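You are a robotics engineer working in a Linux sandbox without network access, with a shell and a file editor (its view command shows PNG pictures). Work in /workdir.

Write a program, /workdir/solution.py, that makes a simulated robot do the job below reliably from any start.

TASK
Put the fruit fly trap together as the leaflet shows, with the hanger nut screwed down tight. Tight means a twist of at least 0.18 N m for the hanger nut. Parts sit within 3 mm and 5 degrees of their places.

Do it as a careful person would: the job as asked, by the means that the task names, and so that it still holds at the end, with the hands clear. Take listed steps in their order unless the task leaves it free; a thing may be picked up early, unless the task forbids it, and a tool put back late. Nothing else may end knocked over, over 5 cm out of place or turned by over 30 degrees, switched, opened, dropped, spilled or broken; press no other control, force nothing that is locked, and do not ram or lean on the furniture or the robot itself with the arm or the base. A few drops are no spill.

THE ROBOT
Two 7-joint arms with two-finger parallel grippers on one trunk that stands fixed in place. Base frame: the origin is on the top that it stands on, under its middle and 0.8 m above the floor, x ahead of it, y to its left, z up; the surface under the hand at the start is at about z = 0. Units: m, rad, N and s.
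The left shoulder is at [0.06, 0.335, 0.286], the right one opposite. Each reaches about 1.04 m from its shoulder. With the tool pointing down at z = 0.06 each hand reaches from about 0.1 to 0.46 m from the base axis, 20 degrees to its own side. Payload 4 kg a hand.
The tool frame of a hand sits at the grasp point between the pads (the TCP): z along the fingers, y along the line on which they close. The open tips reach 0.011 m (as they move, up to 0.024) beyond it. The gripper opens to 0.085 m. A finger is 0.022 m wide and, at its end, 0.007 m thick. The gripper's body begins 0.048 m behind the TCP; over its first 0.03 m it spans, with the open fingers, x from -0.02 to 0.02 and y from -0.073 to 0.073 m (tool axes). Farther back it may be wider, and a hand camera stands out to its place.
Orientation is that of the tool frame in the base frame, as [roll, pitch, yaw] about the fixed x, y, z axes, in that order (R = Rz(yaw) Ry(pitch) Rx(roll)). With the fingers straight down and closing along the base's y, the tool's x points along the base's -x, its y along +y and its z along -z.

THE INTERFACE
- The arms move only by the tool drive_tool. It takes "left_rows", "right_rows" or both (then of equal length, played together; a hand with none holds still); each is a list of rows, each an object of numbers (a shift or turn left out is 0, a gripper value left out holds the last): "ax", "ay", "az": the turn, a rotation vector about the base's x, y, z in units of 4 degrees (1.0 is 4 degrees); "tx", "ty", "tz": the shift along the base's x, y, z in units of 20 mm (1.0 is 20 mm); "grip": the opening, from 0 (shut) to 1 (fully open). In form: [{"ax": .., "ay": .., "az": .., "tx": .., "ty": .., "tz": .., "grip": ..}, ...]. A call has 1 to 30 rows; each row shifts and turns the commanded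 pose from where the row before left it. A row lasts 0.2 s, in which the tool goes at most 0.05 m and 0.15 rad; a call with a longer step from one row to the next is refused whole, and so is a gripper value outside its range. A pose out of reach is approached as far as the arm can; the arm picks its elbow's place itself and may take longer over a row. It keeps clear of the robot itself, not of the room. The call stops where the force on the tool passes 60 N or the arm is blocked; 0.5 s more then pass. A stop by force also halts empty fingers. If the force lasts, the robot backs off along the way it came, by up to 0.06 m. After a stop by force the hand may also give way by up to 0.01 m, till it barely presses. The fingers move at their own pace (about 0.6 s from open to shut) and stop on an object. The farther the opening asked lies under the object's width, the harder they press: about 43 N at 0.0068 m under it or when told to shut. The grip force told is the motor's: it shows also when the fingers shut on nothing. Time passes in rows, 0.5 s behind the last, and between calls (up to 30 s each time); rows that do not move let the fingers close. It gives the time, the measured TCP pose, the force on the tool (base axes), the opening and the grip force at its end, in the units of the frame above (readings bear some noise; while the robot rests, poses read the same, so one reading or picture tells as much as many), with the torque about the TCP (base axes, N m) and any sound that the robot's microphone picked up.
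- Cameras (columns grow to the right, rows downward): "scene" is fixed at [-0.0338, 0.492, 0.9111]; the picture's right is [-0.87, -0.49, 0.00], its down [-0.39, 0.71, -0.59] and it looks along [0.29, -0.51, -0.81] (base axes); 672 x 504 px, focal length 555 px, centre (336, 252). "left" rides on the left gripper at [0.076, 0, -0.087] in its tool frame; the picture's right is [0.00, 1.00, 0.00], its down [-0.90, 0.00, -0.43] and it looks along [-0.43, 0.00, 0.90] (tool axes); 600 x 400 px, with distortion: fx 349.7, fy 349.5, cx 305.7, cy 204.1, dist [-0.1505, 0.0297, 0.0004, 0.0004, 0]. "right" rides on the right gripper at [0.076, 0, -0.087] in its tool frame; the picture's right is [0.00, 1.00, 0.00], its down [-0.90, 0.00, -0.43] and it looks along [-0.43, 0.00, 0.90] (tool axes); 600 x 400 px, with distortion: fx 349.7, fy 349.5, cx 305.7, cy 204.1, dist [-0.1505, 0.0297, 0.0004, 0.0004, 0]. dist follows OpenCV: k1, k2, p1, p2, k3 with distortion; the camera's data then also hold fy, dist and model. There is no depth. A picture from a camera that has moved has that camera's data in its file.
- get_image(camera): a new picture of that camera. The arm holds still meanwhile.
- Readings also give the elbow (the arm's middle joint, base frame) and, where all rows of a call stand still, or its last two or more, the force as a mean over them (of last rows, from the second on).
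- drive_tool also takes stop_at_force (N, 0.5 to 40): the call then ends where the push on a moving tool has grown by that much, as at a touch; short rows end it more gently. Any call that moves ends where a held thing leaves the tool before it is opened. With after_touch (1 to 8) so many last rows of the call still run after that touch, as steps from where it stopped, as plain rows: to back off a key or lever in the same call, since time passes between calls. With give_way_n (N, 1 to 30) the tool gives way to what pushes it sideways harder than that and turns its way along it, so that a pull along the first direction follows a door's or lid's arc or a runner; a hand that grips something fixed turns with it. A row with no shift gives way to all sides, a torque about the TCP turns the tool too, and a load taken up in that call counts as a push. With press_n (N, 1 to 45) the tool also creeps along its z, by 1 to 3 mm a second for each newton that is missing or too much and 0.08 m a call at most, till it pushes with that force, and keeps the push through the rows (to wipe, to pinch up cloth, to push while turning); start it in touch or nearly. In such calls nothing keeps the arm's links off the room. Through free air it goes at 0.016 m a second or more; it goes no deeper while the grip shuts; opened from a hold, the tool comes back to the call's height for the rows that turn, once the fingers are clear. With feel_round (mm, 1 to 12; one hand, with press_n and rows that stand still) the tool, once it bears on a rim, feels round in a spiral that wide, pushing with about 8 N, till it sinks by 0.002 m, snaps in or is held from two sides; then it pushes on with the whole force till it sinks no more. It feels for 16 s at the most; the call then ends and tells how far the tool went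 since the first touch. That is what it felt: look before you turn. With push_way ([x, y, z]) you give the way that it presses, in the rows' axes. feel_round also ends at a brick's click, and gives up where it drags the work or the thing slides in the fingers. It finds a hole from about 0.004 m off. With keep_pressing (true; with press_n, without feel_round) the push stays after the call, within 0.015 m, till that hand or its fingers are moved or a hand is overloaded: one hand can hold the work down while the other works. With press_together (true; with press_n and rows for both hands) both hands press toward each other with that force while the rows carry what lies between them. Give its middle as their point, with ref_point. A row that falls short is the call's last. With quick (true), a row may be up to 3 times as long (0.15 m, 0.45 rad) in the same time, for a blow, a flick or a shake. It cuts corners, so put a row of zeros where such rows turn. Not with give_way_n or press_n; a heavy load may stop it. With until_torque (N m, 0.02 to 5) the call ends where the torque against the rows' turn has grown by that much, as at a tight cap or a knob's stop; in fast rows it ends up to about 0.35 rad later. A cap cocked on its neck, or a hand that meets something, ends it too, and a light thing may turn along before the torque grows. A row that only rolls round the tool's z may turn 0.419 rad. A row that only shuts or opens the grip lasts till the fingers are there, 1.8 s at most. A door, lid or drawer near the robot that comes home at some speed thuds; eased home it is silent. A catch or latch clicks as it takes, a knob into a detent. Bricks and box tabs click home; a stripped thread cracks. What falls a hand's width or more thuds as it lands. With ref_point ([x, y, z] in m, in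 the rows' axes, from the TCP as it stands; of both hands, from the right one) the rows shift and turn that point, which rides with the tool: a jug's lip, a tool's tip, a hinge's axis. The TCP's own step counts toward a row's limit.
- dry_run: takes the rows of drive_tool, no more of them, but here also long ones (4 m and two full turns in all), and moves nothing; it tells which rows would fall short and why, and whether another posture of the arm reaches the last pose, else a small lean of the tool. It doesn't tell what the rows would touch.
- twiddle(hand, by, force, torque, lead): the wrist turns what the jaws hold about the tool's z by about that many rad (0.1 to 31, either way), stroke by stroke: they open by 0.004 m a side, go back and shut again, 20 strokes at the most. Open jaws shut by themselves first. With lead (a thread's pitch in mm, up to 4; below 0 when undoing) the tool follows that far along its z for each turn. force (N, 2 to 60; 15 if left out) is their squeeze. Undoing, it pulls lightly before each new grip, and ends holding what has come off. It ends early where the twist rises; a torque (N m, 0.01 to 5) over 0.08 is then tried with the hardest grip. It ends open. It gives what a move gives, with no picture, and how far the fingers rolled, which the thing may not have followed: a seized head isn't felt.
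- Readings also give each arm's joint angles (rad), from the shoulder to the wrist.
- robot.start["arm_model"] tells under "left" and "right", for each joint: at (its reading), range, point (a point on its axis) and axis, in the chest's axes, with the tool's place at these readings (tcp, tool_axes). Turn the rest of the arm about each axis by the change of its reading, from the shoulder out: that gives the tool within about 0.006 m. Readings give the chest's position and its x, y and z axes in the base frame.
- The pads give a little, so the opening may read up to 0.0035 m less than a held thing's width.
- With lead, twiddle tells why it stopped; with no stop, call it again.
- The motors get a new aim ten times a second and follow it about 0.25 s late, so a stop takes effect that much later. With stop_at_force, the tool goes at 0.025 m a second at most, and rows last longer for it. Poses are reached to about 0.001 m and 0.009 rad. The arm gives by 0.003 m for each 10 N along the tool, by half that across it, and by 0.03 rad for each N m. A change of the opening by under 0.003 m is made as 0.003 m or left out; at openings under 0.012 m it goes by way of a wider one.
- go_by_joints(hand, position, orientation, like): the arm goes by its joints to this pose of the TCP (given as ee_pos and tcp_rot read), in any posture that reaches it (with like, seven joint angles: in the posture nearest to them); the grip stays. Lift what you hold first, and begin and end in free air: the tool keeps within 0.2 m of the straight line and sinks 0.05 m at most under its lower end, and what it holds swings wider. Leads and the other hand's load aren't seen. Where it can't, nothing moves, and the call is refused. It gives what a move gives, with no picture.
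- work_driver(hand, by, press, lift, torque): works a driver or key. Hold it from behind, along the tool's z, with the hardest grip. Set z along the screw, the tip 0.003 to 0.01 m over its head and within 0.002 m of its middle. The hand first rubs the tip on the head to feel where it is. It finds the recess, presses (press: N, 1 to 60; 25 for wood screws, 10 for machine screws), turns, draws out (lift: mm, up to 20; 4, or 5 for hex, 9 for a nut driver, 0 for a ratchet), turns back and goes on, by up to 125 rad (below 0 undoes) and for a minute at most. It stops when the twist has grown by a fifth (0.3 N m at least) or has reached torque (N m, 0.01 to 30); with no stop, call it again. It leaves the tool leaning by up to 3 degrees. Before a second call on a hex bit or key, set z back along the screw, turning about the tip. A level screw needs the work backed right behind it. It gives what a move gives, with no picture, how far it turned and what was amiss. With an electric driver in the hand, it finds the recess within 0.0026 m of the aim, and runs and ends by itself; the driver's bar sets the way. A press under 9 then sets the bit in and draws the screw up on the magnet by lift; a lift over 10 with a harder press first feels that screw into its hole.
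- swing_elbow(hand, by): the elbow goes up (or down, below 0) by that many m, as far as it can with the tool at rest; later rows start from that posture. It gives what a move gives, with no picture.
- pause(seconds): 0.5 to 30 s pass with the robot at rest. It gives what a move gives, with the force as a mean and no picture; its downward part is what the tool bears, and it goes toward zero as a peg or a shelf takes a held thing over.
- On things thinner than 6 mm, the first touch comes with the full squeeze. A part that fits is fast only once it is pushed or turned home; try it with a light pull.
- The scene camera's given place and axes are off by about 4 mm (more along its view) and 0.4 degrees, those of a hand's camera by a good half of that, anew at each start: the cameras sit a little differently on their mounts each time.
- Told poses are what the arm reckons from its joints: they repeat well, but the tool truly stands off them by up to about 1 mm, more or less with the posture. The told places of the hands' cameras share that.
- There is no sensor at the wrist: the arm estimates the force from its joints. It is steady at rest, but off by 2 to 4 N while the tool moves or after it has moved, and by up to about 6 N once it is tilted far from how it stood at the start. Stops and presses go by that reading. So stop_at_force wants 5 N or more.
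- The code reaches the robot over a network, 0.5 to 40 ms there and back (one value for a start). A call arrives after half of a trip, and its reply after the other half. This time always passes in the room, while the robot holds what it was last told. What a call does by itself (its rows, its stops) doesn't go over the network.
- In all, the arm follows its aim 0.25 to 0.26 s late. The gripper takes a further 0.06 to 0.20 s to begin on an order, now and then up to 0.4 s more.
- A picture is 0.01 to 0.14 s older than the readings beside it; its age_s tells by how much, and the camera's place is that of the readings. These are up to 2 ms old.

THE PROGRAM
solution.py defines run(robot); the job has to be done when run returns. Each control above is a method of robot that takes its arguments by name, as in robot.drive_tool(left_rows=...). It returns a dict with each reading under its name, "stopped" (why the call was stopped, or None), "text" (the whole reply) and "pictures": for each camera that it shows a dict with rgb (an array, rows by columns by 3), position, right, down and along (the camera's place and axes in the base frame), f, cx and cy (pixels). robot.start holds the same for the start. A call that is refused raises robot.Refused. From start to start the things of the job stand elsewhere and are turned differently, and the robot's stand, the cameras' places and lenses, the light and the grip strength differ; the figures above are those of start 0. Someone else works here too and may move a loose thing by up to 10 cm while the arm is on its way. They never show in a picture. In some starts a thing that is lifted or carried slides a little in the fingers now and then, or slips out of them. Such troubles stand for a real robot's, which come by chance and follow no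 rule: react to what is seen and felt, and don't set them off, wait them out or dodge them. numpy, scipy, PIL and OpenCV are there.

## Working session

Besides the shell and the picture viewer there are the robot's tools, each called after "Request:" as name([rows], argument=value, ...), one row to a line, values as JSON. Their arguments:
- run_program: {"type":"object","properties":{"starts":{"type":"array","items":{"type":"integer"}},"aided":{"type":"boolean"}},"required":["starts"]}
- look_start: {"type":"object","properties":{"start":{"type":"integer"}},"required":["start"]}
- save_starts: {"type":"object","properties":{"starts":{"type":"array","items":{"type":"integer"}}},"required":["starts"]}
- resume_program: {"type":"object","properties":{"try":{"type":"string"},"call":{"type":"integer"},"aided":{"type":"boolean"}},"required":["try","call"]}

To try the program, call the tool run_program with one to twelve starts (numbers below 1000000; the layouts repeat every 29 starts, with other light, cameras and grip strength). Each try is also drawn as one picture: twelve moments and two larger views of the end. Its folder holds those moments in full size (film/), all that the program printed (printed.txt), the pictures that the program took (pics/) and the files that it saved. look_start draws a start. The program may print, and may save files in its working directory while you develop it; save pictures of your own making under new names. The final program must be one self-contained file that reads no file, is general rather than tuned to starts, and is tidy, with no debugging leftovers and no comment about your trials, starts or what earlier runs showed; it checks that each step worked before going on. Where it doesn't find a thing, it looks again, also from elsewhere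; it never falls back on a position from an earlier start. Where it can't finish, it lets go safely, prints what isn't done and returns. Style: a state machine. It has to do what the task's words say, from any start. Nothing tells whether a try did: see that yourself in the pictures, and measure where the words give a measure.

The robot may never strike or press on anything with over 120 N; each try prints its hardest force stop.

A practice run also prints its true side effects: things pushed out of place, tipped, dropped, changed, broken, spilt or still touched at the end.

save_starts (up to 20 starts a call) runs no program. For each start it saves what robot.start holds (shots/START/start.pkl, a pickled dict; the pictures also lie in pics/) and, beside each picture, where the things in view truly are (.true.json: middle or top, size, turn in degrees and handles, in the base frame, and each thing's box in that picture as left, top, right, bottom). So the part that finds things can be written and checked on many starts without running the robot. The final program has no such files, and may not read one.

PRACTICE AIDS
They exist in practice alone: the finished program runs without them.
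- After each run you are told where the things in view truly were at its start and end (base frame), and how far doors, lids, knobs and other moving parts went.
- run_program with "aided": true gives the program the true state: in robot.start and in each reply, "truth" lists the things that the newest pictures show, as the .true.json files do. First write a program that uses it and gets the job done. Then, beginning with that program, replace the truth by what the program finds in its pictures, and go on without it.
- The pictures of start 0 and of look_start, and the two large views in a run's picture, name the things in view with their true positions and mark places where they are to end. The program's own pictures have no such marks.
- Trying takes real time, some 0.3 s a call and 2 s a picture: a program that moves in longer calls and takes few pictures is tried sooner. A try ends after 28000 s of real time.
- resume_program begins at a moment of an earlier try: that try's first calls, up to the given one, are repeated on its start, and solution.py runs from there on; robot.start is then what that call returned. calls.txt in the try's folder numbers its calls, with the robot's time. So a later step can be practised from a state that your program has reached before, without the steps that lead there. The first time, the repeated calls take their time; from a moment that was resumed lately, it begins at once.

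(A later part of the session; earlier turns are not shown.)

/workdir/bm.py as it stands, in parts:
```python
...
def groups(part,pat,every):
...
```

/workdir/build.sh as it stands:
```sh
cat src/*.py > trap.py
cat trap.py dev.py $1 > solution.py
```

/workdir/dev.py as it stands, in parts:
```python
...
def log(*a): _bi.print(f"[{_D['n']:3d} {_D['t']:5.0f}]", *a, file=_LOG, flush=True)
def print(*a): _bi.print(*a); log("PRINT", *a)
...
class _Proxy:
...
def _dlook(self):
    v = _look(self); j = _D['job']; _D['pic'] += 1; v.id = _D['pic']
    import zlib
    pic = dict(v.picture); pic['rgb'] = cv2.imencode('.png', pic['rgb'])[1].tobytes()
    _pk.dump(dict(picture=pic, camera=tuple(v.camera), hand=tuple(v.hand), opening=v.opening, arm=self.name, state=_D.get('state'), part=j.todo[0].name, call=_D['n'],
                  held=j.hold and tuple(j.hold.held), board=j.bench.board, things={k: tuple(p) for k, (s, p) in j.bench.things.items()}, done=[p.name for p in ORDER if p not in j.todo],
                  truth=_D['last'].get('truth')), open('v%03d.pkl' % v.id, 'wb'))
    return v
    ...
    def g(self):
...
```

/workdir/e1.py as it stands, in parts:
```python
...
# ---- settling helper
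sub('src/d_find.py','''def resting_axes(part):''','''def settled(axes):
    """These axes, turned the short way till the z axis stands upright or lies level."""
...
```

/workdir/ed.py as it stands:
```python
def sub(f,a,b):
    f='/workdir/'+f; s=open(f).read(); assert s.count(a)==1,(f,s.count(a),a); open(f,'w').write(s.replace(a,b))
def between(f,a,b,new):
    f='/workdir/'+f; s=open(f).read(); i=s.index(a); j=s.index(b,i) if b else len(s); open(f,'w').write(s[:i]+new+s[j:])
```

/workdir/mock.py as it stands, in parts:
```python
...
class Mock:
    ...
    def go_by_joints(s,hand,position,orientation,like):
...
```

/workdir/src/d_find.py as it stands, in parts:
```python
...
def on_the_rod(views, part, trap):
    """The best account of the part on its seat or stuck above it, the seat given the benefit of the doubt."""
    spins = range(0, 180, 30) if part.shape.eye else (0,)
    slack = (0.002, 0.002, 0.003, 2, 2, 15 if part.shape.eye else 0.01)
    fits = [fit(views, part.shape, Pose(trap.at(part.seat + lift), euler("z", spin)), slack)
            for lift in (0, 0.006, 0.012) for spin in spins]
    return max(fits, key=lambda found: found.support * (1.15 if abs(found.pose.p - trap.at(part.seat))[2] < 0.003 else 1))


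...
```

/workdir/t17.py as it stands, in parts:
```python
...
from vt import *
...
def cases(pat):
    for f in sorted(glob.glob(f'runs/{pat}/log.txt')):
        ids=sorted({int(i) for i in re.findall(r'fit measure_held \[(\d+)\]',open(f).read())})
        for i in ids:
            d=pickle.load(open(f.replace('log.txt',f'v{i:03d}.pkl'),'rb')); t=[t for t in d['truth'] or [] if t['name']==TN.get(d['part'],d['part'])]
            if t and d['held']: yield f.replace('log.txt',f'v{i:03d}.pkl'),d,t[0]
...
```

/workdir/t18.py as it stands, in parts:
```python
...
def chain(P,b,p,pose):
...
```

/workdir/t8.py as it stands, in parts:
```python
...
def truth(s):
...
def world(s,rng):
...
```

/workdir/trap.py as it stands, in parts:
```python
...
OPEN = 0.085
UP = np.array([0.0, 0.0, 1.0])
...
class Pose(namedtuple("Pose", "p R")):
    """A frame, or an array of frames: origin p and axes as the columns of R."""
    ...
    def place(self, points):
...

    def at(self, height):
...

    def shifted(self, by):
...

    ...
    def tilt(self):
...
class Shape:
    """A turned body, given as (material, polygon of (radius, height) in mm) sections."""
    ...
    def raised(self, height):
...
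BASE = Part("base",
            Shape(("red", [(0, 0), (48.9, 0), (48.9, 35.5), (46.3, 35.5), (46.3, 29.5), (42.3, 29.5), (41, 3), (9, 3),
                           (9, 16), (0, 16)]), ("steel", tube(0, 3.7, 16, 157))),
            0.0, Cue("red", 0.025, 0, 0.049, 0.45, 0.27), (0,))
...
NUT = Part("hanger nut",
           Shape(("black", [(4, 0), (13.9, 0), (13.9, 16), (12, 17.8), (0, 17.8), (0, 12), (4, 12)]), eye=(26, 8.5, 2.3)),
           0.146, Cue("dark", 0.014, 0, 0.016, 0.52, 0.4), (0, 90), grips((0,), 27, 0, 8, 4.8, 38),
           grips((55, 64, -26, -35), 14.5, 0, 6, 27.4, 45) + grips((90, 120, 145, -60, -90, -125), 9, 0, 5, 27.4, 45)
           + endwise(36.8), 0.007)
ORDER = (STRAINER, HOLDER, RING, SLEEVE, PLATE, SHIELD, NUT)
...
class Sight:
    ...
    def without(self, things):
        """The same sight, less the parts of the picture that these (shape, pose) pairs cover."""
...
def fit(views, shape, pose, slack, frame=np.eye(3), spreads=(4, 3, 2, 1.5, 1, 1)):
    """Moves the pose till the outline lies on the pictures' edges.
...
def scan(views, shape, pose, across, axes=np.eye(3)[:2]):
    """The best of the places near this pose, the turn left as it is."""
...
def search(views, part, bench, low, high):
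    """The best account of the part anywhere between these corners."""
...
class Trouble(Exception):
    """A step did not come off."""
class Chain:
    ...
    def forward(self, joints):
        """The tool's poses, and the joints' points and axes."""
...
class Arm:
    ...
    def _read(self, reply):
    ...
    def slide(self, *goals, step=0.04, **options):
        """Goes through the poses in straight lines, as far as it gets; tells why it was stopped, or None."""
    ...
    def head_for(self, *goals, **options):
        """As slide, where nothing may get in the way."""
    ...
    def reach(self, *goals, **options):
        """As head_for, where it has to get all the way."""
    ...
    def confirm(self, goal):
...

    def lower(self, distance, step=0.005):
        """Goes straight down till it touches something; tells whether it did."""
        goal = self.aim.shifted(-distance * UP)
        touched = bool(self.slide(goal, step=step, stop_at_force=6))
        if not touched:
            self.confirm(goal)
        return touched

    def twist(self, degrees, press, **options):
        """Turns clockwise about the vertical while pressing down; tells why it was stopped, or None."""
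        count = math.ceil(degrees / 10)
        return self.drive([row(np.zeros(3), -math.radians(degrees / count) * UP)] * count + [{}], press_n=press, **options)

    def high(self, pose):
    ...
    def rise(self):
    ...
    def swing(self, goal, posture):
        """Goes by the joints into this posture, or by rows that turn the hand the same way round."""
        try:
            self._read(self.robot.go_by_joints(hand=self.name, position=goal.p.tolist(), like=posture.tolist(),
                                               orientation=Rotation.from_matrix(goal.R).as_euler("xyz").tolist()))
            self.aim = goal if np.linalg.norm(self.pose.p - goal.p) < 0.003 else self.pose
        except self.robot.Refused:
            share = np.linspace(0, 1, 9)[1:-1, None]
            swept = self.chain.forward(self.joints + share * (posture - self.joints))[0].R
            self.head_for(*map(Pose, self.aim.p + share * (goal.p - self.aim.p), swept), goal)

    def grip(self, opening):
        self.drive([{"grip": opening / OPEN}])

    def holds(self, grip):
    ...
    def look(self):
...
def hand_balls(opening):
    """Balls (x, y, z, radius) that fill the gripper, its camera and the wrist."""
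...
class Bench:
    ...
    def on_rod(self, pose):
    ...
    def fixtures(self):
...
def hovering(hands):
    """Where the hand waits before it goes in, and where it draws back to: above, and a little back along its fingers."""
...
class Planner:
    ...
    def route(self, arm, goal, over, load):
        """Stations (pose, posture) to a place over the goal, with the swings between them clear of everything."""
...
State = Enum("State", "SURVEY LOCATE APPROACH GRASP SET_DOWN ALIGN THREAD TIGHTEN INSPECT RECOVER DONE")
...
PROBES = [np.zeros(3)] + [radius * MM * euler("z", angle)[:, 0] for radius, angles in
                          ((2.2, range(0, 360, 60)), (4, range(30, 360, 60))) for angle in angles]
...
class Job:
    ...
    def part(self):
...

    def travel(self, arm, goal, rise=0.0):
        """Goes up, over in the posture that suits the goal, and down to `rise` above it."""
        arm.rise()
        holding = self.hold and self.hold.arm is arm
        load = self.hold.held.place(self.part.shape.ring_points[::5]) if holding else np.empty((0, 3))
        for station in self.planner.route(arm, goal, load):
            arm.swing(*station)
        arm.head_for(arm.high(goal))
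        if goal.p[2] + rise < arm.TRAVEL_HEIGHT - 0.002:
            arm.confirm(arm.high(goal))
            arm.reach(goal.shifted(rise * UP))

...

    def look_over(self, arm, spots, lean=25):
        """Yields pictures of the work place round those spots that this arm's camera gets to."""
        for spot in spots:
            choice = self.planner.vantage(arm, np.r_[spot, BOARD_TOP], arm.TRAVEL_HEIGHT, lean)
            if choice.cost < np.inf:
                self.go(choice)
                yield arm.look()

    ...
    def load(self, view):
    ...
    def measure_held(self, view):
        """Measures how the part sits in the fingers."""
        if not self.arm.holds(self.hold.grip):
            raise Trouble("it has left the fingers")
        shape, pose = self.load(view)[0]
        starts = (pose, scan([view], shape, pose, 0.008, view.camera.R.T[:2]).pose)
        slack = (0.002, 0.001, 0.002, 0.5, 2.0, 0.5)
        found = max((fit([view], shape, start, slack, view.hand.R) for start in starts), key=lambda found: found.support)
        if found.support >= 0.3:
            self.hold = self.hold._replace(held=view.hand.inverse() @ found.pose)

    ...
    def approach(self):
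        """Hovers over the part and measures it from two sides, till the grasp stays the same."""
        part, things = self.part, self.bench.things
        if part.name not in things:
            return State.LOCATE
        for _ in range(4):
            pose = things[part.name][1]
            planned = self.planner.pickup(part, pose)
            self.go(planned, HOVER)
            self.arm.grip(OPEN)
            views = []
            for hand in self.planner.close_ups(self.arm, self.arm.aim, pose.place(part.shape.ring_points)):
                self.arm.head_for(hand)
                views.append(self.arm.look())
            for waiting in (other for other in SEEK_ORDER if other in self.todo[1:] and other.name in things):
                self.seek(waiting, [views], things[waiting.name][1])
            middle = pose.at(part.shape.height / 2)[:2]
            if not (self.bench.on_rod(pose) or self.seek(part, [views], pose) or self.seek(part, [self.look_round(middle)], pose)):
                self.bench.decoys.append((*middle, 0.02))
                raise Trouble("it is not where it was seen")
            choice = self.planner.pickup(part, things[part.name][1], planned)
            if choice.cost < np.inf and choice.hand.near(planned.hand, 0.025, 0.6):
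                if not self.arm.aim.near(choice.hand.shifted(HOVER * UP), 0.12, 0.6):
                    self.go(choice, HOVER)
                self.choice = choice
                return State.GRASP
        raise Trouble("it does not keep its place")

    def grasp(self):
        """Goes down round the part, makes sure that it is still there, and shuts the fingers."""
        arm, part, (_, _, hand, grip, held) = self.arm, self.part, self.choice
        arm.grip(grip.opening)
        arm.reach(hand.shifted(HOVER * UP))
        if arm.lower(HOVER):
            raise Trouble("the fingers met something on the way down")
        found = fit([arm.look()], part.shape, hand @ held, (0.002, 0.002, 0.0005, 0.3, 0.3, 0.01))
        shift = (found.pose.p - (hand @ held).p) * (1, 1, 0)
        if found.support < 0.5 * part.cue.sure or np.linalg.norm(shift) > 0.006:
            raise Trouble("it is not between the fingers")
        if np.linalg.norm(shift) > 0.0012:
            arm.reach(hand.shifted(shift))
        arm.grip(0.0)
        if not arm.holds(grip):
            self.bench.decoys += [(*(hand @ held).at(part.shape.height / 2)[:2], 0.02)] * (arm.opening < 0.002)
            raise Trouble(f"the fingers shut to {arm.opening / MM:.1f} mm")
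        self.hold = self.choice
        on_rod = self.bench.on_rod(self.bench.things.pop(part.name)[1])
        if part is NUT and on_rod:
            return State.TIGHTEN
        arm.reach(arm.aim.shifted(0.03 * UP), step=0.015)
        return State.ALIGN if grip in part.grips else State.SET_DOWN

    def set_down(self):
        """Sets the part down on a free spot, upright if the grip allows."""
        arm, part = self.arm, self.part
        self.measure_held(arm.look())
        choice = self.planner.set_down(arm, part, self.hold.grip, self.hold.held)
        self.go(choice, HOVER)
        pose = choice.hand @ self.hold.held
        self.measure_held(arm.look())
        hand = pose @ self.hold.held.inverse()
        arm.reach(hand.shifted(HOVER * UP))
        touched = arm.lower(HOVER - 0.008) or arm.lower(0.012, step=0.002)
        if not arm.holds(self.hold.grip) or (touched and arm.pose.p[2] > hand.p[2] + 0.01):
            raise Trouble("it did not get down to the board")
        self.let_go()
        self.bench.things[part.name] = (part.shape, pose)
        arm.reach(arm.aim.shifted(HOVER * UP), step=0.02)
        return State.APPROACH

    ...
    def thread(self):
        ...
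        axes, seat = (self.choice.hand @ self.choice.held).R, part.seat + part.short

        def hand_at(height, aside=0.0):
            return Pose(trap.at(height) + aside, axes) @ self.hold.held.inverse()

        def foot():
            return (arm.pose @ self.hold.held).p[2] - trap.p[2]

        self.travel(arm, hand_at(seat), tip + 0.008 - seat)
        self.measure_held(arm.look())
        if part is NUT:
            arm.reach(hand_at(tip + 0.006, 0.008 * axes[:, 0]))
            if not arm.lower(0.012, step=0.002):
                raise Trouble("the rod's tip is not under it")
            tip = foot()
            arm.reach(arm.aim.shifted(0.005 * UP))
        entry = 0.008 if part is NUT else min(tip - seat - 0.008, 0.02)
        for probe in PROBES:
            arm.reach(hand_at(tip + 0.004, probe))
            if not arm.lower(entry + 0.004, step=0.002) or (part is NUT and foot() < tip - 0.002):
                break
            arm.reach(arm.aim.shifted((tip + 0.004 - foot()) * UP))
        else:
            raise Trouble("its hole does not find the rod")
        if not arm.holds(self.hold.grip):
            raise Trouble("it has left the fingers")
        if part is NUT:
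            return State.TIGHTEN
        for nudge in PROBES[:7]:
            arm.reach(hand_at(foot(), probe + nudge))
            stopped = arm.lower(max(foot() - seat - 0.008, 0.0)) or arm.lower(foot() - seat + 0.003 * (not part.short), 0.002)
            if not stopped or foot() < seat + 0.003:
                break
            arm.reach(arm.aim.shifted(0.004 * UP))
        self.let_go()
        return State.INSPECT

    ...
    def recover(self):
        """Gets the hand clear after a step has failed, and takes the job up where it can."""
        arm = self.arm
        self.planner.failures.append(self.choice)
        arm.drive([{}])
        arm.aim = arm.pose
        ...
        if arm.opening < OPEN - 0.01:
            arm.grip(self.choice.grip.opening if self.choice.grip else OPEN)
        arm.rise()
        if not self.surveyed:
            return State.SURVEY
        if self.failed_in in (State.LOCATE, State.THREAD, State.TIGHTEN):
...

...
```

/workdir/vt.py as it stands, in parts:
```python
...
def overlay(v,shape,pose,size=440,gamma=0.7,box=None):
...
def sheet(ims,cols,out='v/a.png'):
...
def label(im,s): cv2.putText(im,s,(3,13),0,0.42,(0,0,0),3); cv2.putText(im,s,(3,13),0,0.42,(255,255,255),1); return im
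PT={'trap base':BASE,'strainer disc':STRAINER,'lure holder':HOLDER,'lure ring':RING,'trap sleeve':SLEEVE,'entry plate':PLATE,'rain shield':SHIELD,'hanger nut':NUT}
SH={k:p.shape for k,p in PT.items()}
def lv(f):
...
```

```bash
cd /workdir && cat > t20.py <<'EOF'
"""offline test of measure_held variants"""
from t17 import *
import time,collections
SL=(0.002,0.001,0.002,0.5,2.0,0.5)
def old(view,shape,pose):
    starts=(pose,scan([view],shape,pose,0.008,view.camera.R.T[:2]).pose)
    f=max((fit([view],shape,s,SL,view.hand.R) for s in starts),key=lambda f:f.support)
    return f if f.support>=.3 else f._replace(pose=pose)
def allfits(view,shape,pose,slack):
    starts=[pose]+[scan([view],shape,pose.shifted(-drop*UP),0.005,view.camera.R.T[:2]).pose for drop in (0,0.005,0.01,0.015)]
    return [fit([view],shape,s,slack,view.hand.R) for s in starts]
def pick(F,pose,k,shape,key='support'):
    f=max(F,key=lambda f:f.support*(1-k*np.linalg.norm(f.pose.at(shape.height/2)-pose.at(shape.height/2))))
    return f if f.support>=.3 else f._replace(pose=pose)
if __name__=='__main__':
    L=[c for c in pickle.load(open('held_cases.pkl','rb')) if '027_' in c[0] and not ('start6' in c[0] and int(c[0][-7:-4])>94)]; R=[]
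    for f,name,state,t in L[int(sys.argv[1])::2]:
        v=lv(f); p=BY[name]; prior=v.hand@Pose(*v.d['held']); c=np.array(t['centre'])
        for up in (0,0.008):
            pose=prior.shifted(up*UP); r=dict(f=f,name=name,state=state,up=up,c=c,tilt=t['tilt'],prior=tuple(pose),old=old(v,p.shape,pose))
            r['a']=allfits(v,p.shape,pose,SL); r['b']=allfits(v,p.shape,pose,(0.0015,0.0007,0.0015,0.5,3.0,0.5))
            R.append(r)
    pickle.dump(R,open(f'held_res{sys.argv[1]}.pkl','wb'))
EOF
export OMP_NUM_THREADS=1; (python t20.py 0 & python t20.py 1; wait); cat > t21.py <<'EOF'
from t20 import *
R=pickle.load(open('held_res0.pkl','rb'))+pickle.load(open('held_res1.pkl','rb'))
for up in (0,.008):
  for nm,fn in [('old',lambda r,s:r['old'])]+[(f'{w} k{k}',lambda r,s,w=w,k=k:pick(r[w],Pose(*r['prior']),k,s)) for w in 'ab' for k in (0,10,20)]:
    E=collections.defaultdict(list)
    for r in R:
        if r['up']==up: s=BY[r['name']].shape; e=(fn(r,s).pose.at(s.height/2)-r['c'])*1e3; E[r['name'].split()[-1]].append((np.hypot(*e[:2]),abs(e[2])))
    print(up,nm.ljust(6),' | '.join('%s %.1f/%.1f %.1f/%.1f'%(k[:4],np.mean(np.array(e)[:,0]),np.max(np.array(e)[:,0]),np.mean(np.array(e)[:,1]),np.max(np.array(e)[:,1])) for k,e in sorted(E.items())))
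EOF
python t21.py
```

```text
0 old    disc 1.1/2.9 1.1/2.4 | hold 1.4/4.0 0.6/1.5 | nut 1.2/3.0 1.8/9.9 | plat 1.3/2.7 0.6/1.3 | ring 1.2/2.5 1.7/5.4 | shie 1.4/3.1 0.9/2.0 | slee 1.5/3.0 0.6/1.6
0 a k0   disc 1.1/2.9 1.1/2.4 | hold 1.5/4.0 5.5/20.9 | nut 1.5/4.8 1.8/9.2 | plat 1.3/2.7 0.6/1.3 | ring 1.3/2.5 1.8/5.4 | shie 1.4/3.1 0.8/2.0 | slee 1.6/3.0 0.9/6.4
0 a k10  disc 1.1/2.9 1.1/2.4 | hold 1.5/4.0 2.3/20.9 | nut 1.4/3.8 1.9/8.2 | plat 1.3/2.7 0.6/1.3 | ring 1.3/2.5 1.8/5.4 | shie 1.4/3.1 0.8/2.0 | slee 1.6/3.0 0.9/6.4
0 a k20  disc 1.1/2.9 1.1/2.4 | hold 1.5/4.0 0.6/1.5 | nut 1.3/3.0 1.8/8.2 | plat 1.3/2.7 0.6/1.3 | ring 1.3/2.5 1.7/5.4 | shie 1.4/3.1 0.8/2.0 | slee 1.5/3.0 0.6/1.6
0 b k0   disc 1.1/2.9 1.1/2.4 | hold 1.5/4.0 5.5/20.8 | nut 1.5/4.4 1.8/9.0 | plat 1.4/4.0 0.6/1.3 | ring 1.3/2.5 1.4/3.3 | shie 1.4/3.1 0.7/1.9 | slee 1.6/3.0 0.8/6.1
0 b k10  disc 1.1/2.9 1.1/2.4 | hold 1.5/4.0 2.2/20.8 | nut 1.3/3.9 1.6/8.4 | plat 1.4/4.0 0.6/1.3 | ring 1.3/2.5 1.4/3.3 | shie 1.4/3.1 0.8/1.9 | slee 1.5/2.7 0.6/1.6
0 b k20  disc 1.1/2.9 1.1/2.4 | hold 1.4/4.0 0.5/1.4 | nut 1.2/2.8 1.8/8.8 | plat 1.4/4.0 0.6/1.3 | ring 1.2/2.5 1.3/3.3 | shie 1.4/3.1 0.8/1.9 | slee 1.5/2.7 0.6/1.6
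0.008 old    disc 1.1/3.1 6.1/9.3 | hold 1.4/3.5 3.3/9.6 | nut 1.4/4.7 3.9/15.3 | plat 1.2/2.5 1.0/4.6 | ring 1.1/2.6 2.8/6.1 | shie 1.4/3.1 1.5/8.6 | slee 3.2/5.7 6.8/9.2
0.008 a k0   disc 1.1/2.9 1.1/2.1 | hold 1.5/3.9 0.8/5.7 | nut 1.3/3.1 1.8/10.3 | plat 1.3/2.6 0.6/1.3 | ring 1.2/2.6 2.6/6.1 | shie 1.4/3.1 0.8/2.1 | slee 1.9/3.0 1.6/4.3
0.008 a k10  disc 1.1/2.9 1.2/2.5 | hold 1.4/3.9 0.8/3.2 | nut 1.3/3.1 1.9/10.2 | plat 1.2/2.6 0.7/2.2 | ring 1.2/2.6 2.6/6.1 | shie 1.4/3.1 0.9/2.1 | slee 1.9/3.2 1.6/4.2
0.008 a k20  disc 1.1/2.9 1.2/2.5 | hold 1.4/3.9 0.8/3.2 | nut 1.4/4.7 2.4/15.7 | plat 1.2/2.5 0.9/4.6 | ring 1.2/2.6 2.5/6.1 | shie 1.4/3.1 0.9/2.1 | slee 1.9/3.2 1.7/4.2
0.008 b k0   disc 1.1/2.9 1.1/1.9 | hold 1.5/3.8 1.1/8.3 | nut 1.5/4.6 2.0/8.9 | plat 1.3/2.5 0.6/1.3 | ring 1.2/2.5 2.5/5.8 | shie 1.4/3.1 0.8/2.1 | slee 2.0/3.9 1.8/7.9
0.008 b k10  disc 1.1/2.9 1.3/2.8 | hold 1.5/3.7 0.8/3.2 | nut 1.4/3.0 1.8/8.9 | plat 1.2/2.5 0.8/3.4 | ring 1.2/2.5 2.5/5.8 | shie 1.4/3.1 0.8/2.1 | slee 1.9/3.9 1.8/7.9
0.008 b k20  disc 1.1/2.9 1.3/2.8 | hold 1.4/3.7 0.8/3.2 | nut 1.3/2.8 2.1/8.9 | plat 1.2/2.6 1.0/4.3 | ring 1.2/2.5 2.4/5.8 | shie 1.4/3.1 1.0/2.1 | slee 1.9/3.9 1.8/7.9
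```

```bash
cd /workdir && cat > t22.py <<'EOF'
from t20 import *
R=pickle.load(open('held_res0.pkl','rb'))+pickle.load(open('held_res1.pkl','rb')); ims=[]
for r in sorted(R,key=lambda r:r['f']):
    if r['name']=='hanger nut' and r['up']==0:
        s=NUT.shape; f=pick(r['b'],Pose(*r['prior']),20,s); e=(f.pose.at(s.height/2)-r['c'])*1e3
        if abs(e[2])>3:
            print(r['f'],r['state'],'prior',((Pose(*r['prior']).at(s.height/2)-r['c'])*1e3).round(1),[(round(g.support,2),((g.pose.at(s.height/2)-r['c'])*1e3).round(0).tolist()) for g in r['b']])
            v=lv(r['f']); ims.append(label(overlay(v,s,f.pose,300,.5),r['f'][5:])); t=f.pose.shifted(-e*1e-3); ims.append(label(overlay(v,s,t,300,.5),'true'))
sheet(ims,4)
EOF
export OMP_NUM_THREADS=1; python t22.py
```

```text
runs/027_start6/v091.pkl thread prior [-0.8  0.3  8.3] [(np.float64(0.6), [0.0, 1.0, 9.0]), (np.float64(0.45), [3.0, 1.0, 7.0]), (np.float64(0.58), [1.0, 1.0, 2.0]), (np.float64(0.68), [-1.0, -0.0, -3.0]), (np.float64(0.69), [-2.0, -1.0, -5.0])]
runs/027_start6/v093.pkl align prior [ 0.9  2.5 10.1] [(np.float64(0.58), [0.0, 2.0, 8.0]), (np.float64(0.58), [0.0, 2.0, 8.0]), (np.float64(0.57), [0.0, 1.0, 7.0]), (np.float64(0.62), [-0.0, 1.0, 0.0]), (np.float64(0.63), [-0.0, 1.0, -2.0])]
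runs/027_start6/v094.pkl set_down prior [0.3 1.8 8.9] [(np.float64(0.56), [0.0, 2.0, 8.0]), (np.float64(0.56), [0.0, 2.0, 8.0]), (np.float64(0.6), [0.0, 2.0, 2.0]), (np.float64(0.63), [-0.0, 1.0, -0.0]), (np.float64(0.61), [-1.0, -0.0, -4.0])]
```

View /workdir/v/a.png

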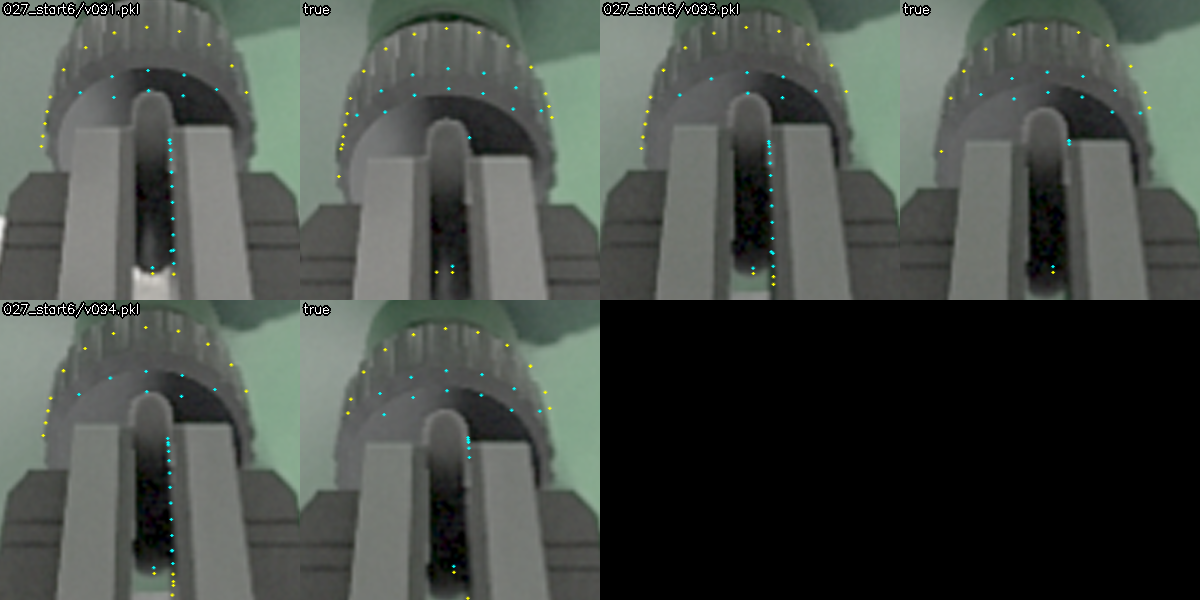

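```bash
cd /workdir && cat > e3.py <<'EOF'
from ed import *
between('src/e_arm.py','    def lower(self','    def twist(self','''    def creep(self, goal, step=0.005, force=6):
        """Goes slowly toward the pose till it touches something; tells whether it did."""
        touched = bool(self.slide(goal, step=step, stop_at_force=force))
        if not touched:
            self.confirm(goal)
        return touched

    def lower(self, distance, step=0.005):
        return self.creep(self.aim.shifted(-distance * UP), step)

''')
between('src/e_arm.py','''        try:
            self._read(self.robot.go_by_joints''','    def grip(self','''        try:
            reply = self.robot.go_by_joints(hand=self.name, position=goal.p.tolist(), like=posture.tolist(),
                                            orientation=Rotation.from_matrix(goal.R).as_euler("xyz").tolist())
        except self.robot.Refused:
            share = np.linspace(0, 1, 9)[1:-1, None]
            swept = self.chain.forward(self.joints + share * (posture - self.joints))[0].R
            self.head_for(*map(Pose, self.aim.p + share * (goal.p - self.aim.p), swept), goal)
            return
        self._read(reply)
        self.aim = goal if np.linalg.norm(self.pose.p - goal.p) < 0.003 else self.pose
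        if reply["stopped"]:
            raise Trouble(f"the {self.name} arm was stopped: {reply['stopped']}")

''')
H='src/h_job.py'
between(H,'    def travel(self','    def look_over(','''    def travel(self, arm, goal, halt=None):
        """Goes up, over in the posture that suits the goal, and down to the goal or to a halt on the way there."""
        halt = halt or goal
        arm.rise()
        holding = self.hold and self.hold.arm is arm
        load = self.hold.held.place(self.part.shape.ring_points[::5]) if holding else np.empty((0, 3))
        for station in self.planner.route(arm, goal, arm.high(halt), load):
            arm.swing(*station)
        arm.head_for(arm.high(halt))
        if halt.p[2] < arm.TRAVEL_HEIGHT - 0.002:
            arm.confirm(arm.high(halt))
            if arm.creep(halt, force=12):
                raise Trouble("the hand met something on its way down")

    def go(self, choice):
        """Takes the other arm out of the way and the chosen one to its pose, or over it where it is to grip."""
        if choice.cost == np.inf:
            raise Trouble("no pose of either hand will do")
        for arm in self.arms:
            if arm is not choice.arm and not arm.parked:
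                self.travel(arm, arm.parking)
        self.choice = choice
        self.travel(choice.arm, choice.hand, hovering(choice.hand) if choice.grip else None)

''')
between(H,'        starts = (pose, scan([view]','        if found.support >= 0.3:','''        starts = [scan([view], shape, pose.shifted(-slid * UP), 0.006, view.camera.R.T[:2]).pose for slid in (0, 0.005, 0.01)]
        fits = [fit([view], shape, start, (0.0015, 0.0007, 0.0015, 0.5, 3.0, 0.5), view.hand.R) for start in [pose] + starts]
        found = max(fits, key=lambda found: found.support * (1 - 15 * np.linalg.norm(found.pose.p - pose.p)))
''')
sub(H,'self.go(planned, HOVER)','self.go(planned)')
sub(H,'''choice.hand.shifted(HOVER * UP), 0.12, 0.6):
                    self.go(choice, HOVER)''','''hovering(choice.hand), 0.12, 0.6):
                    self.go(choice)''')
sub(H,'''        arm.reach(hand.shifted(HOVER * UP))
        if arm.lower(HOVER):''','''        arm.reach(hovering(hand))
        if arm.creep(hand):''')
between(H,'        on_rod = self.bench.on_rod(self.bench.things.pop','        return State.ALIGN if grip in part.grips','''        if not self.bench.on_rod(self.bench.things.pop(part.name)[1]):
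            arm.reach(hovering(arm.aim), step=0.02)
        elif part is NUT:
            return State.TIGHTEN
''')
sub(H,'''        self.go(choice, HOVER)
        pose =''','''        self.go(choice)
        pose =''')
sub(H,'''        arm.reach(hand.shifted(HOVER * UP))
        touched = arm.lower(HOVER - 0.008) or arm.lower(0.012, step=0.002)
        if not arm.holds(self.hold.grip) or (touched and arm.pose.p[2] > hand.p[2] + 0.01):''','''        arm.reach(hovering(hand))
        touched = arm.creep(hand.shifted(0.008 * UP)) or arm.lower(0.014, step=0.002)
        if not arm.holds(self.hold.grip) or (touched and arm.pose.p[2] > hand.p[2] + 0.014):''')
sub(H,'arm.reach(arm.aim.shifted(HOVER * UP), step=0.02)','arm.reach(hovering(arm.aim), step=0.02)')
between(H,'        self.travel(arm, hand_at(seat), tip','        else:\n            raise Trouble("its hole','''        over = tip + 0.018
        self.travel(arm, hand_at(seat), hand_at(over))
        self.measure_held(arm.look())
        if part is NUT:
            arm.reach(hand_at(over, 0.008 * axes[:, 0]))
            if not arm.lower(over - tip + 0.012, step=0.002):
                raise Trouble("the rod's tip is not under it")
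            tip, over = foot(), foot() + 0.004
            arm.reach(arm.aim.shifted(0.005 * UP))
        entry = 0.008 if part is NUT else min(tip - seat - 0.008, 0.02)
        for probe in PROBES:
            arm.reach(hand_at(over, probe))
            if not arm.lower(over - tip + entry, step=0.002) or (part is NUT and foot() < tip - 0.002):
                break
            over = max(foot(), tip) + 0.004
            arm.reach(arm.aim.shifted((over - foot()) * UP))
''')
sub(H,'''            stopped = arm.lower(max(foot() - seat - 0.008, 0.0)) or arm.lower(foot() - seat + 0.003 * (not part.short), 0.002)
            if not stopped or foot() < seat + 0.003:
                break
            arm.reach(arm.aim.shifted(0.004 * UP))
''','''            touched = arm.lower(max(foot() - seat - 0.008, 0.0)) or arm.lower(foot() - seat + 0.012 * (not part.short), 0.002)
            if not touched or foot() < seat + 0.003:
                break
            arm.reach(arm.aim.shifted(0.004 * UP))
        if not (touched or part.short):
            raise Trouble("it meets no seat")
''')
sub(H,'''            arm.grip(self.choice.grip.opening if self.choice.grip else OPEN)
''','''            arm.grip(self.choice.grip.opening if self.choice.grip else OPEN)
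        if self.failed_in is State.GRASP and arm.aim.p[2] < hovering(self.choice.hand).p[2]:
            arm.head_for(hovering(self.choice.hand), step=0.02)
''')
EOF
python e3.py; sh build.sh; grep -n HOVER trap.py
cat > t23.py <<'EOF'
"""offline: inspection accuracy"""
from vt import *
import re,sys,collections
BY={p.name:p for p in (BASE,)+ORDER}; TN={'sleeve':'trap sleeve'}
def pairs(pat):
    for f in sorted(glob.glob(f'runs/{pat}/log.txt')):
        seen=set(); L=open(f).read().split('\n')
        for n,l in enumerate(L):
            m=re.search(r'fit find_trap \[(\d+), (\d+)\]',l)
            if m and m.groups() not in seen:
                seen.add(m.groups()); d=pickle.load(open(f.replace('log.txt','v%03d.pkl'%int(m[1])),'rb'))
                if d['state']=='inspect': yield [f.replace('log.txt','v%03d.pkl'%int(i)) for i in m.groups()]
def setup(fs):
    V=[lv(f) for f in fs]; d=V[0].d; p=BY[d['part']]
    known=Shape(*BASE.shape.sections,*[x for n in d['done'] for x in BY[n].shape.raised(BY[n].seat)]); grown=Shape(*known.sections,*p.shape.raised(p.seat)); pose=Pose(*d['things']['base'])
    W=[v.without([(BY[k].shape,Pose(*q)) for k,q in d['things'].items() if k!='base']) for v in V]
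    f=max((fit(W,s,scan(W,s,pose,.003).pose,(0.003,0.003,0.002,0.01,0.01,0.01)) for s in (known,grown)),key=lambda f:f.support)
    return V,p,Pose(np.r_[f.pose.p[:2],.015],pose.R),V[0].truth.get(TN.get(p.name,p.name))
if __name__=='__main__':
    R=[]
    for fs in list(pairs('027_*'))[int(sys.argv[1])::2]:
        V,p,trap,t=setup(fs)
        if p is NUT or not t: continue
        r=dict(fs=fs,name=p.name,trap=trap.p,true=np.array(t['centre'])-trap.at(p.seat+p.shape.height/2))
        for k,sl in dict(old=(0.002,0.002,0.003,2,2,.01),a=(0.0005,0.0005,0.002,.5,.5,.01),b=(0.001,0.001,0.001,.7,.7,.01),c=(0.001,0.001,0.0005,.3,.3,.01)).items():
            r[k]=[fit(V,p.shape,Pose(trap.at(p.seat+lift),np.eye(3)),sl) for lift in (0,.006,.012)]
        R.append(r)
    pickle.dump(R,open(f'insp{sys.argv[1]}.pkl','wb'))
EOF
export OMP_NUM_THREADS=1; (python t23.py 0 & python t23.py 1; wait); cat > t24.py <<'EOF'
from t23 import *
R=pickle.load(open('insp0.pkl','rb'))+pickle.load(open('insp1.pkl','rb'))
for k in ('old','a','b','c'):
    E=collections.defaultdict(list)
    for r in R:
        if np.linalg.norm(r['true'])>.004:
            if k=='old': print('not seated',r['fs'][0],r['name'],(r['true']*1e3).round(1),[round(f.support,2) for f in r[k]])
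            continue
        p=BY[r['name']]; seat=r['trap']+p.seat*UP
        f=max(r[k],key=lambda f:f.support*(1.15 if abs(f.pose.p-seat)[2]<.003 else 1)); o=(f.pose.p-seat)*1e3
        E[p.name.split()[-1]].append((np.hypot(*o[:2]),abs(o[2]),f.pose.tilt(),f.support,r[k][0].support/max(g.support for g in r[k][1:] if True)))
    print(k.ljust(4),' | '.join('%s n%d xy%.1f z%.1f t%.1f s%.2f r%.2f'%(n[:4],len(e),*np.max(e,0)[:3],*np.min(e,0)[3:]) for n,e in sorted(E.items())))
EOF
python t24.py
```

```text
not seated runs/027_start14/v055.pkl lure ring [-190.6 -330.7  -58. ] [np.float64(0.27), np.float64(0.28), np.float64(0.28)]
not seated runs/027_start14/v075.pkl lure ring [-189.1 -330.4  -58. ] [np.float64(0.3), np.float64(0.3), np.float64(0.31)]
old  disc n10 xy0.6 z1.8 t0.9 s0.45 r1.00 | hold n10 xy0.6 z2.8 t4.0 s0.46 r0.97 | plat n9 xy0.2 z1.4 t1.2 s0.72 r1.00 | ring n11 xy3.3 z1.2 t5.4 s0.49 r0.98 | shie n9 xy0.3 z0.5 t1.0 s0.57 r1.00 | slee n9 xy1.2 z1.6 t1.1 s0.59 r1.00
a    disc n10 xy0.6 z1.7 t0.2 s0.45 r1.00 | hold n10 xy0.8 z1.8 t0.3 s0.45 r0.98 | plat n9 xy0.2 z1.4 t0.6 s0.72 r1.00 | ring n11 xy1.0 z1.1 t0.4 s0.48 r1.00 | shie n9 xy0.2 z0.5 t0.6 s0.57 r0.99 | slee n9 xy1.0 z1.6 t0.8 s0.59 r1.00
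b    disc n10 xy0.6 z1.4 t0.4 s0.45 r1.02 | hold n10 xy1.3 z1.0 t0.4 s0.45 r1.01 | plat n9 xy0.2 z1.4 t0.7 s0.72 r1.00 | ring n11 xy1.5 z0.9 t0.6 s0.48 r1.02 | shie n9 xy0.2 z0.5 t0.7 s0.57 r1.00 | slee n9 xy1.2 z1.4 t0.9 s0.58 r1.00
c    disc n10 xy0.6 z0.9 t0.1 s0.45 r1.10 | hold n10 xy0.8 z0.6 t0.1 s0.45 r1.04 | plat n9 xy0.2 z1.1 t0.4 s0.72 r1.03 | ring n11 xy1.2 z0.5 t0.1 s0.48 r1.01 | shie n9 xy0.1 z0.4 t0.5 s0.57 r1.06 | slee n9 xy1.0 z1.2 t0.3 s0.59 r1.29
```

```bash
cd /workdir && python - <<'EOF'
from ed import *
sub('src/d_find.py','slack = (0.002, 0.002, 0.003, 2, 2, 15 if','slack = (0.0007, 0.0007, 0.0015, 0.6, 0.6, 15 if')
EOF
sh build.sh; export OMP_NUM_THREADS=1; (timeout 550 python mock.py 2 slip:plate:2 slide:shield:3 > mk2.txt 2>&1 & timeout 550 python mock.py 18 late:ring:1 slide:nut:8 > mk18.txt 2>&1; wait); cat mk2.txt mk18.txt; grep -c BUG mk/2/log.txt mk/18/log.txt
```

```text
** swing right room 0.033 low 0.244 [ 0.8  0.3  0.1  1.7 -0.4  1.1 -1.7] [ 1.6  0.9  0.3  0.8  0.4  1.7 -1.9]
** threaded strainer disc e 0.12
strainer disc: in place
** swing right room 0.061 low 0.226 [ 0.7  0.8 -0.2  0.9 -0.3  1.5  1.8] [ 1.3  0.3  0.8  1.9  0.3  1.4 -2.3]
** threaded lure holder e 0.10
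lure holder: in place
** threaded lure ring e 0.10
lure ring: in place
sleeve: in place
** dropped entry plate [ 0.294 -0.057  0.048]
entry plate, grasp: the right arm was stopped: stopped: left the tool
** threaded entry plate e 0.18
entry plate: in place
** swing left room 0.087 low 0.237 [ 0.3 -0.2 -0.1  2.3 -0.5  1.2  2. ] [ 1.2  0.4  0.9  1.9  0.1  1.5 -2.4]
** slid
** threaded rain shield e 0.17
rain shield: in place
** swing left room 0.027 low 0.231 [ 0.3  0.2  0.1  1.9 -0.2  1.5 -0.4] [ 2.   0.7  0.3  1.5  0.8  1.5 -2.3]
** miss hanger nut e 7.32
** threaded hanger nut e 0.73
hanger nut: in place
The trap is together and the hanger nut is tight.
2 t 913 on 7 turns 2068 pics 83 calls 459 cpu 76
** swing right room -0.044 low 0.277 [-0.3  0.6 -1.   1.4  0.5  1.4  2.5] [-1.4  0.2  0.1  1.4 -0.   1.6  1.5]
** swing right room -0.001 low 0.238 [ 1.   0.2  0.1  1.8 -0.4  1.  -1.7] [ 1.3 -0.2 -0.3  2.4  0.7  1.  -1.9]
** threaded strainer disc e 0.08
strainer disc: in place
** threaded lure holder e 0.07
lure holder: in place
** moved lure ring [-0.035  0.04   0.   ]
** threaded lure ring e 0.02
lure ring: in place
sleeve: in place
** threaded entry plate e 0.02
entry plate: in place
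** threaded rain shield e 0.07
rain shield: in place
** slid
** swing right room 0.025 low 0.237 [ 1.   0.8 -0.2  0.8 -0.3  1.7  2. ] [1.6 0.6 0.1 1.3 0.4 1.3 1.5]
** miss hanger nut e 8.29
** threaded hanger nut e 0.24
hanger nut: in place
The trap is together and the hanger nut is tight.
18 t 788 on 7 turns 2061 pics 81 calls 429 cpu 77
mk/2/log.txt:0
mk/18/log.txt:0
```

```bash
cd /workdir && cat > t25.py <<'EOF'
from t8 import *
for s in range(29):
    arms,b,P=world(s,np.random.default_rng(0)); true=b.board.copy(); o=''
    for arm in arms:
        b.board=np.array([.26,.08]); st=P.route(arm,arm.parking,arm.parking,np.empty((0,3))); b.board=true
        J=np.array([arm.joints]+[q for _,q in st]); T=arm.chain.forward(np.linspace(J[:-1],J[1:],15).reshape(-1,7))[0]; balls=hand_balls(.085); c=T.place(balls[:,:3])
        col=b.fixtures(); aside=np.linalg.norm(c[...,None,:2]-col[:,:2],axis=-1)-col[:,2]; bey=np.maximum(c[...,None,2]-col[:,4],col[:,3]-c[...,None,2]); g=np.hypot(np.maximum(aside,0),np.maximum(bey,0))-balls[:,3,None]
        i=np.unravel_index(g.argmin(),g.shape)
        if g.min()<.01: o+=f' {arm.name} start {arm.pose.p.round(2)} n{len(st)} room {g.min():.3f} col {i[2]} ball {balls[i[1]].round(3)} at {c[i[0],i[1]].round(2)} step {i[0]}'
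    if o: print(s,true.round(3),o)
EOF
export OMP_NUM_THREADS=1; python t25.py; head -12 mk/18/log.txt | cut -c1-200;  head -14 runs/027_start18/log.txt | cut -c1-200
```

```text
6 [0.235 0.005]  left start [0.37 0.07 0.33] n2 room 0.004 col 6 ball [ 0.081 -0.008 -0.097  0.024] at [0.3  0.52 0.48] step 15
16 [0.285 0.055]  right start [ 0.5  -0.2   0.28] n1 room 0.002 col 9 ball [ 0.     0.    -0.21   0.056] at [ 0.52 -0.26  0.49] step 1
17 [0.285 0.055]  left start [0.49 0.24 0.32] n2 room 0.006 col 6 ball [ 0.     0.    -0.16   0.056] at [0.38 0.44 0.54] step 20
18 [0.235 0.055]  left start [0.44 0.12 0.31] n2 room -0.007 col 6 ball [ 0.    -0.057 -0.05   0.02 ] at [0.31 0.58 0.45] step 11 right start [ 0.5  -0.2   0.28] n1 room -0.044 col 9 ball [ 0.     0.    -0.16   0.056] at [ 0.5  -0.2   0.44] step 0
19 [0.235 0.055]  left start [0.44 0.12 0.29] n2 room -0.007 col 6 ball [ 0.    -0.057 -0.05   0.02 ] at [0.31 0.58 0.44] step 11
22 [0.235 0.005]  left start [0.54 0.08 0.29] n2 room -0.040 col 6 ball [ 0.     0.    -0.16   0.056] at [0.31 0.52 0.55] step 9 right start [ 0.47 -0.26  0.28] n2 room -0.014 col 9 ball [ 0.     0.    -0.16   0.056] at [ 0.47 -0.26  0.44] step 0
25 [0.235 0.005]  left start [0.43 0.16 0.31] n2 room -0.014 col 6 ball [ 0.    -0.057 -0.05   0.02 ] at [0.32 0.54 0.45] step 7
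[  0     0] clock 04:31:33
[  0     0] STATE survey strainer disc left  cost 0.0 cpu 0 real 0 board 
[  1     4]    go_by r   [100.0, -740.0, 380.0] h0 F [0, 0, 0] Tz 0.04 op 0.085 
[  3     7]    go_by l   [292.6, 136.9, 265.0] h-120 F [0, 0, 0] Tz -0.0 op 0.085 
[  5     8]   search [1] base sup 0.60 [237.3, 56.7, 93.8] t0 ERR [2.3, 1.7, 0.3] tilt 0/0
[  6    18]    go_by l   [247.2, 73.7, 265.0] h60 F [0, 0, 0] Tz -0.07 op 0.085 
[  8    24]    drive l {'stop_at_force': 12}  [247.2, 73.7, 160.0] h60 F [0, 0, 0] Tz 0.06 op 0.085 
[ 11    31]    go_by l   [247.0, 39.6, 265.0] h-60 F [0, 0, 0] Tz 0.06 op 0.085 
[ 13    37]    drive l {'stop_at_force': 12}  [247.0, 39.6, 160.0] h-60 F [0, 0, 0] Tz 0.13 op 0.085 
[ 16    44]    go_by l   [377.2, 127.6, 265.0] h-90 F [0, 0, 0] Tz 0.03 op 0.085 
[ 20    47]   fit calibrate [2, 3, 4, 5] base sup 0.86 [235.0, 55.0, 15.0] d [-2.3, -1.7, 0.0] t0.0 ERR [-0.0, -0.0, 0.0] tilt 0/0 mount [1.6, -2.5, 4.1] [3.2, -1.7, 2.2]
[ 21    49]    go_by l   [224.1, 260.1, 265.0] h-105 F [0, 0, 0] Tz 0.06 op 0.085 
[  0     0] clock 03:36:57
[  0     0] STATE survey strainer disc left  cost 0.0 cpu 0 real 0 board 
[  1     4]    go_by r   [100.4, -739.6, 380.4] h-0 F [2.0, -0.3, -0.2] Tz 0.02 op 0.0853 
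[  3     7]    go_by l   [292.6, 136.4, 265.2] h-120 F [1.0, 0.7, 2.1] Tz -0.16 op 0.0853 
[  5     8]   search [1] base sup 0.55 [232.9, 58.0, 93.5] t0 ERR [-2.1, 3.0, -0.5] tilt 0/0
[  6    20]    go_by l   [242.9, 75.7, 264.6] h60 F [2.2, -0.4, 1.4] Tz -0.23 op 0.0853 
[ 11    29]    go_by l   [242.8, 41.2, 264.8] h-60 F [0.4, 0.3, 0.6] Tz -0.05 op 0.0853 
[ 16    39]    go_by l   [372.7, 129.3, 264.8] h-90 F [1.4, 0.4, -0.2] Tz -0.17 op 0.0853 
[ 20    42]   fit calibrate [2, 3, 4, 5] base sup 0.67 [234.2, 54.4, 15.0] d [1.2, -3.6, 0.0] t0.0 ERR [-0.8, -0.6, -0.5] tilt 0/0 mount [-0.4, -0.3, -0.1] [4.5, -6.1, -1.5]
[ 21    44]    go_by l   [219.7, 261.8, 265.2] h-105 F [1.1, 0.1, 1.0] Tz -0.09 op 0.0853 
[ 24    48]    go_by l   [169.9, 444.5, 264.8] h-60 F [0.9, -0.1, -0.4] Tz -0.05 op 0.0853 
[ 27    52]    go_by l   [145.4, 602.0, 418.7] h-32 F [1.1, -0.8, -1.2] Tz -0.1 op 0.0853 
[ 28    54]    go_by l   [99.5, 740.3, 380.0] h-0 F [-0.5, 0.8, 0.6] Tz 0.02 op 0.0853 
[ 30    59]    go_by r   [172.3, -334.8, 322.7] h30 F [1.8, -0.2, 0.5] Tz 0.11 op 0.0853 
```

```bash
cd /workdir
sh build.sh
```

```text
(no output)
```

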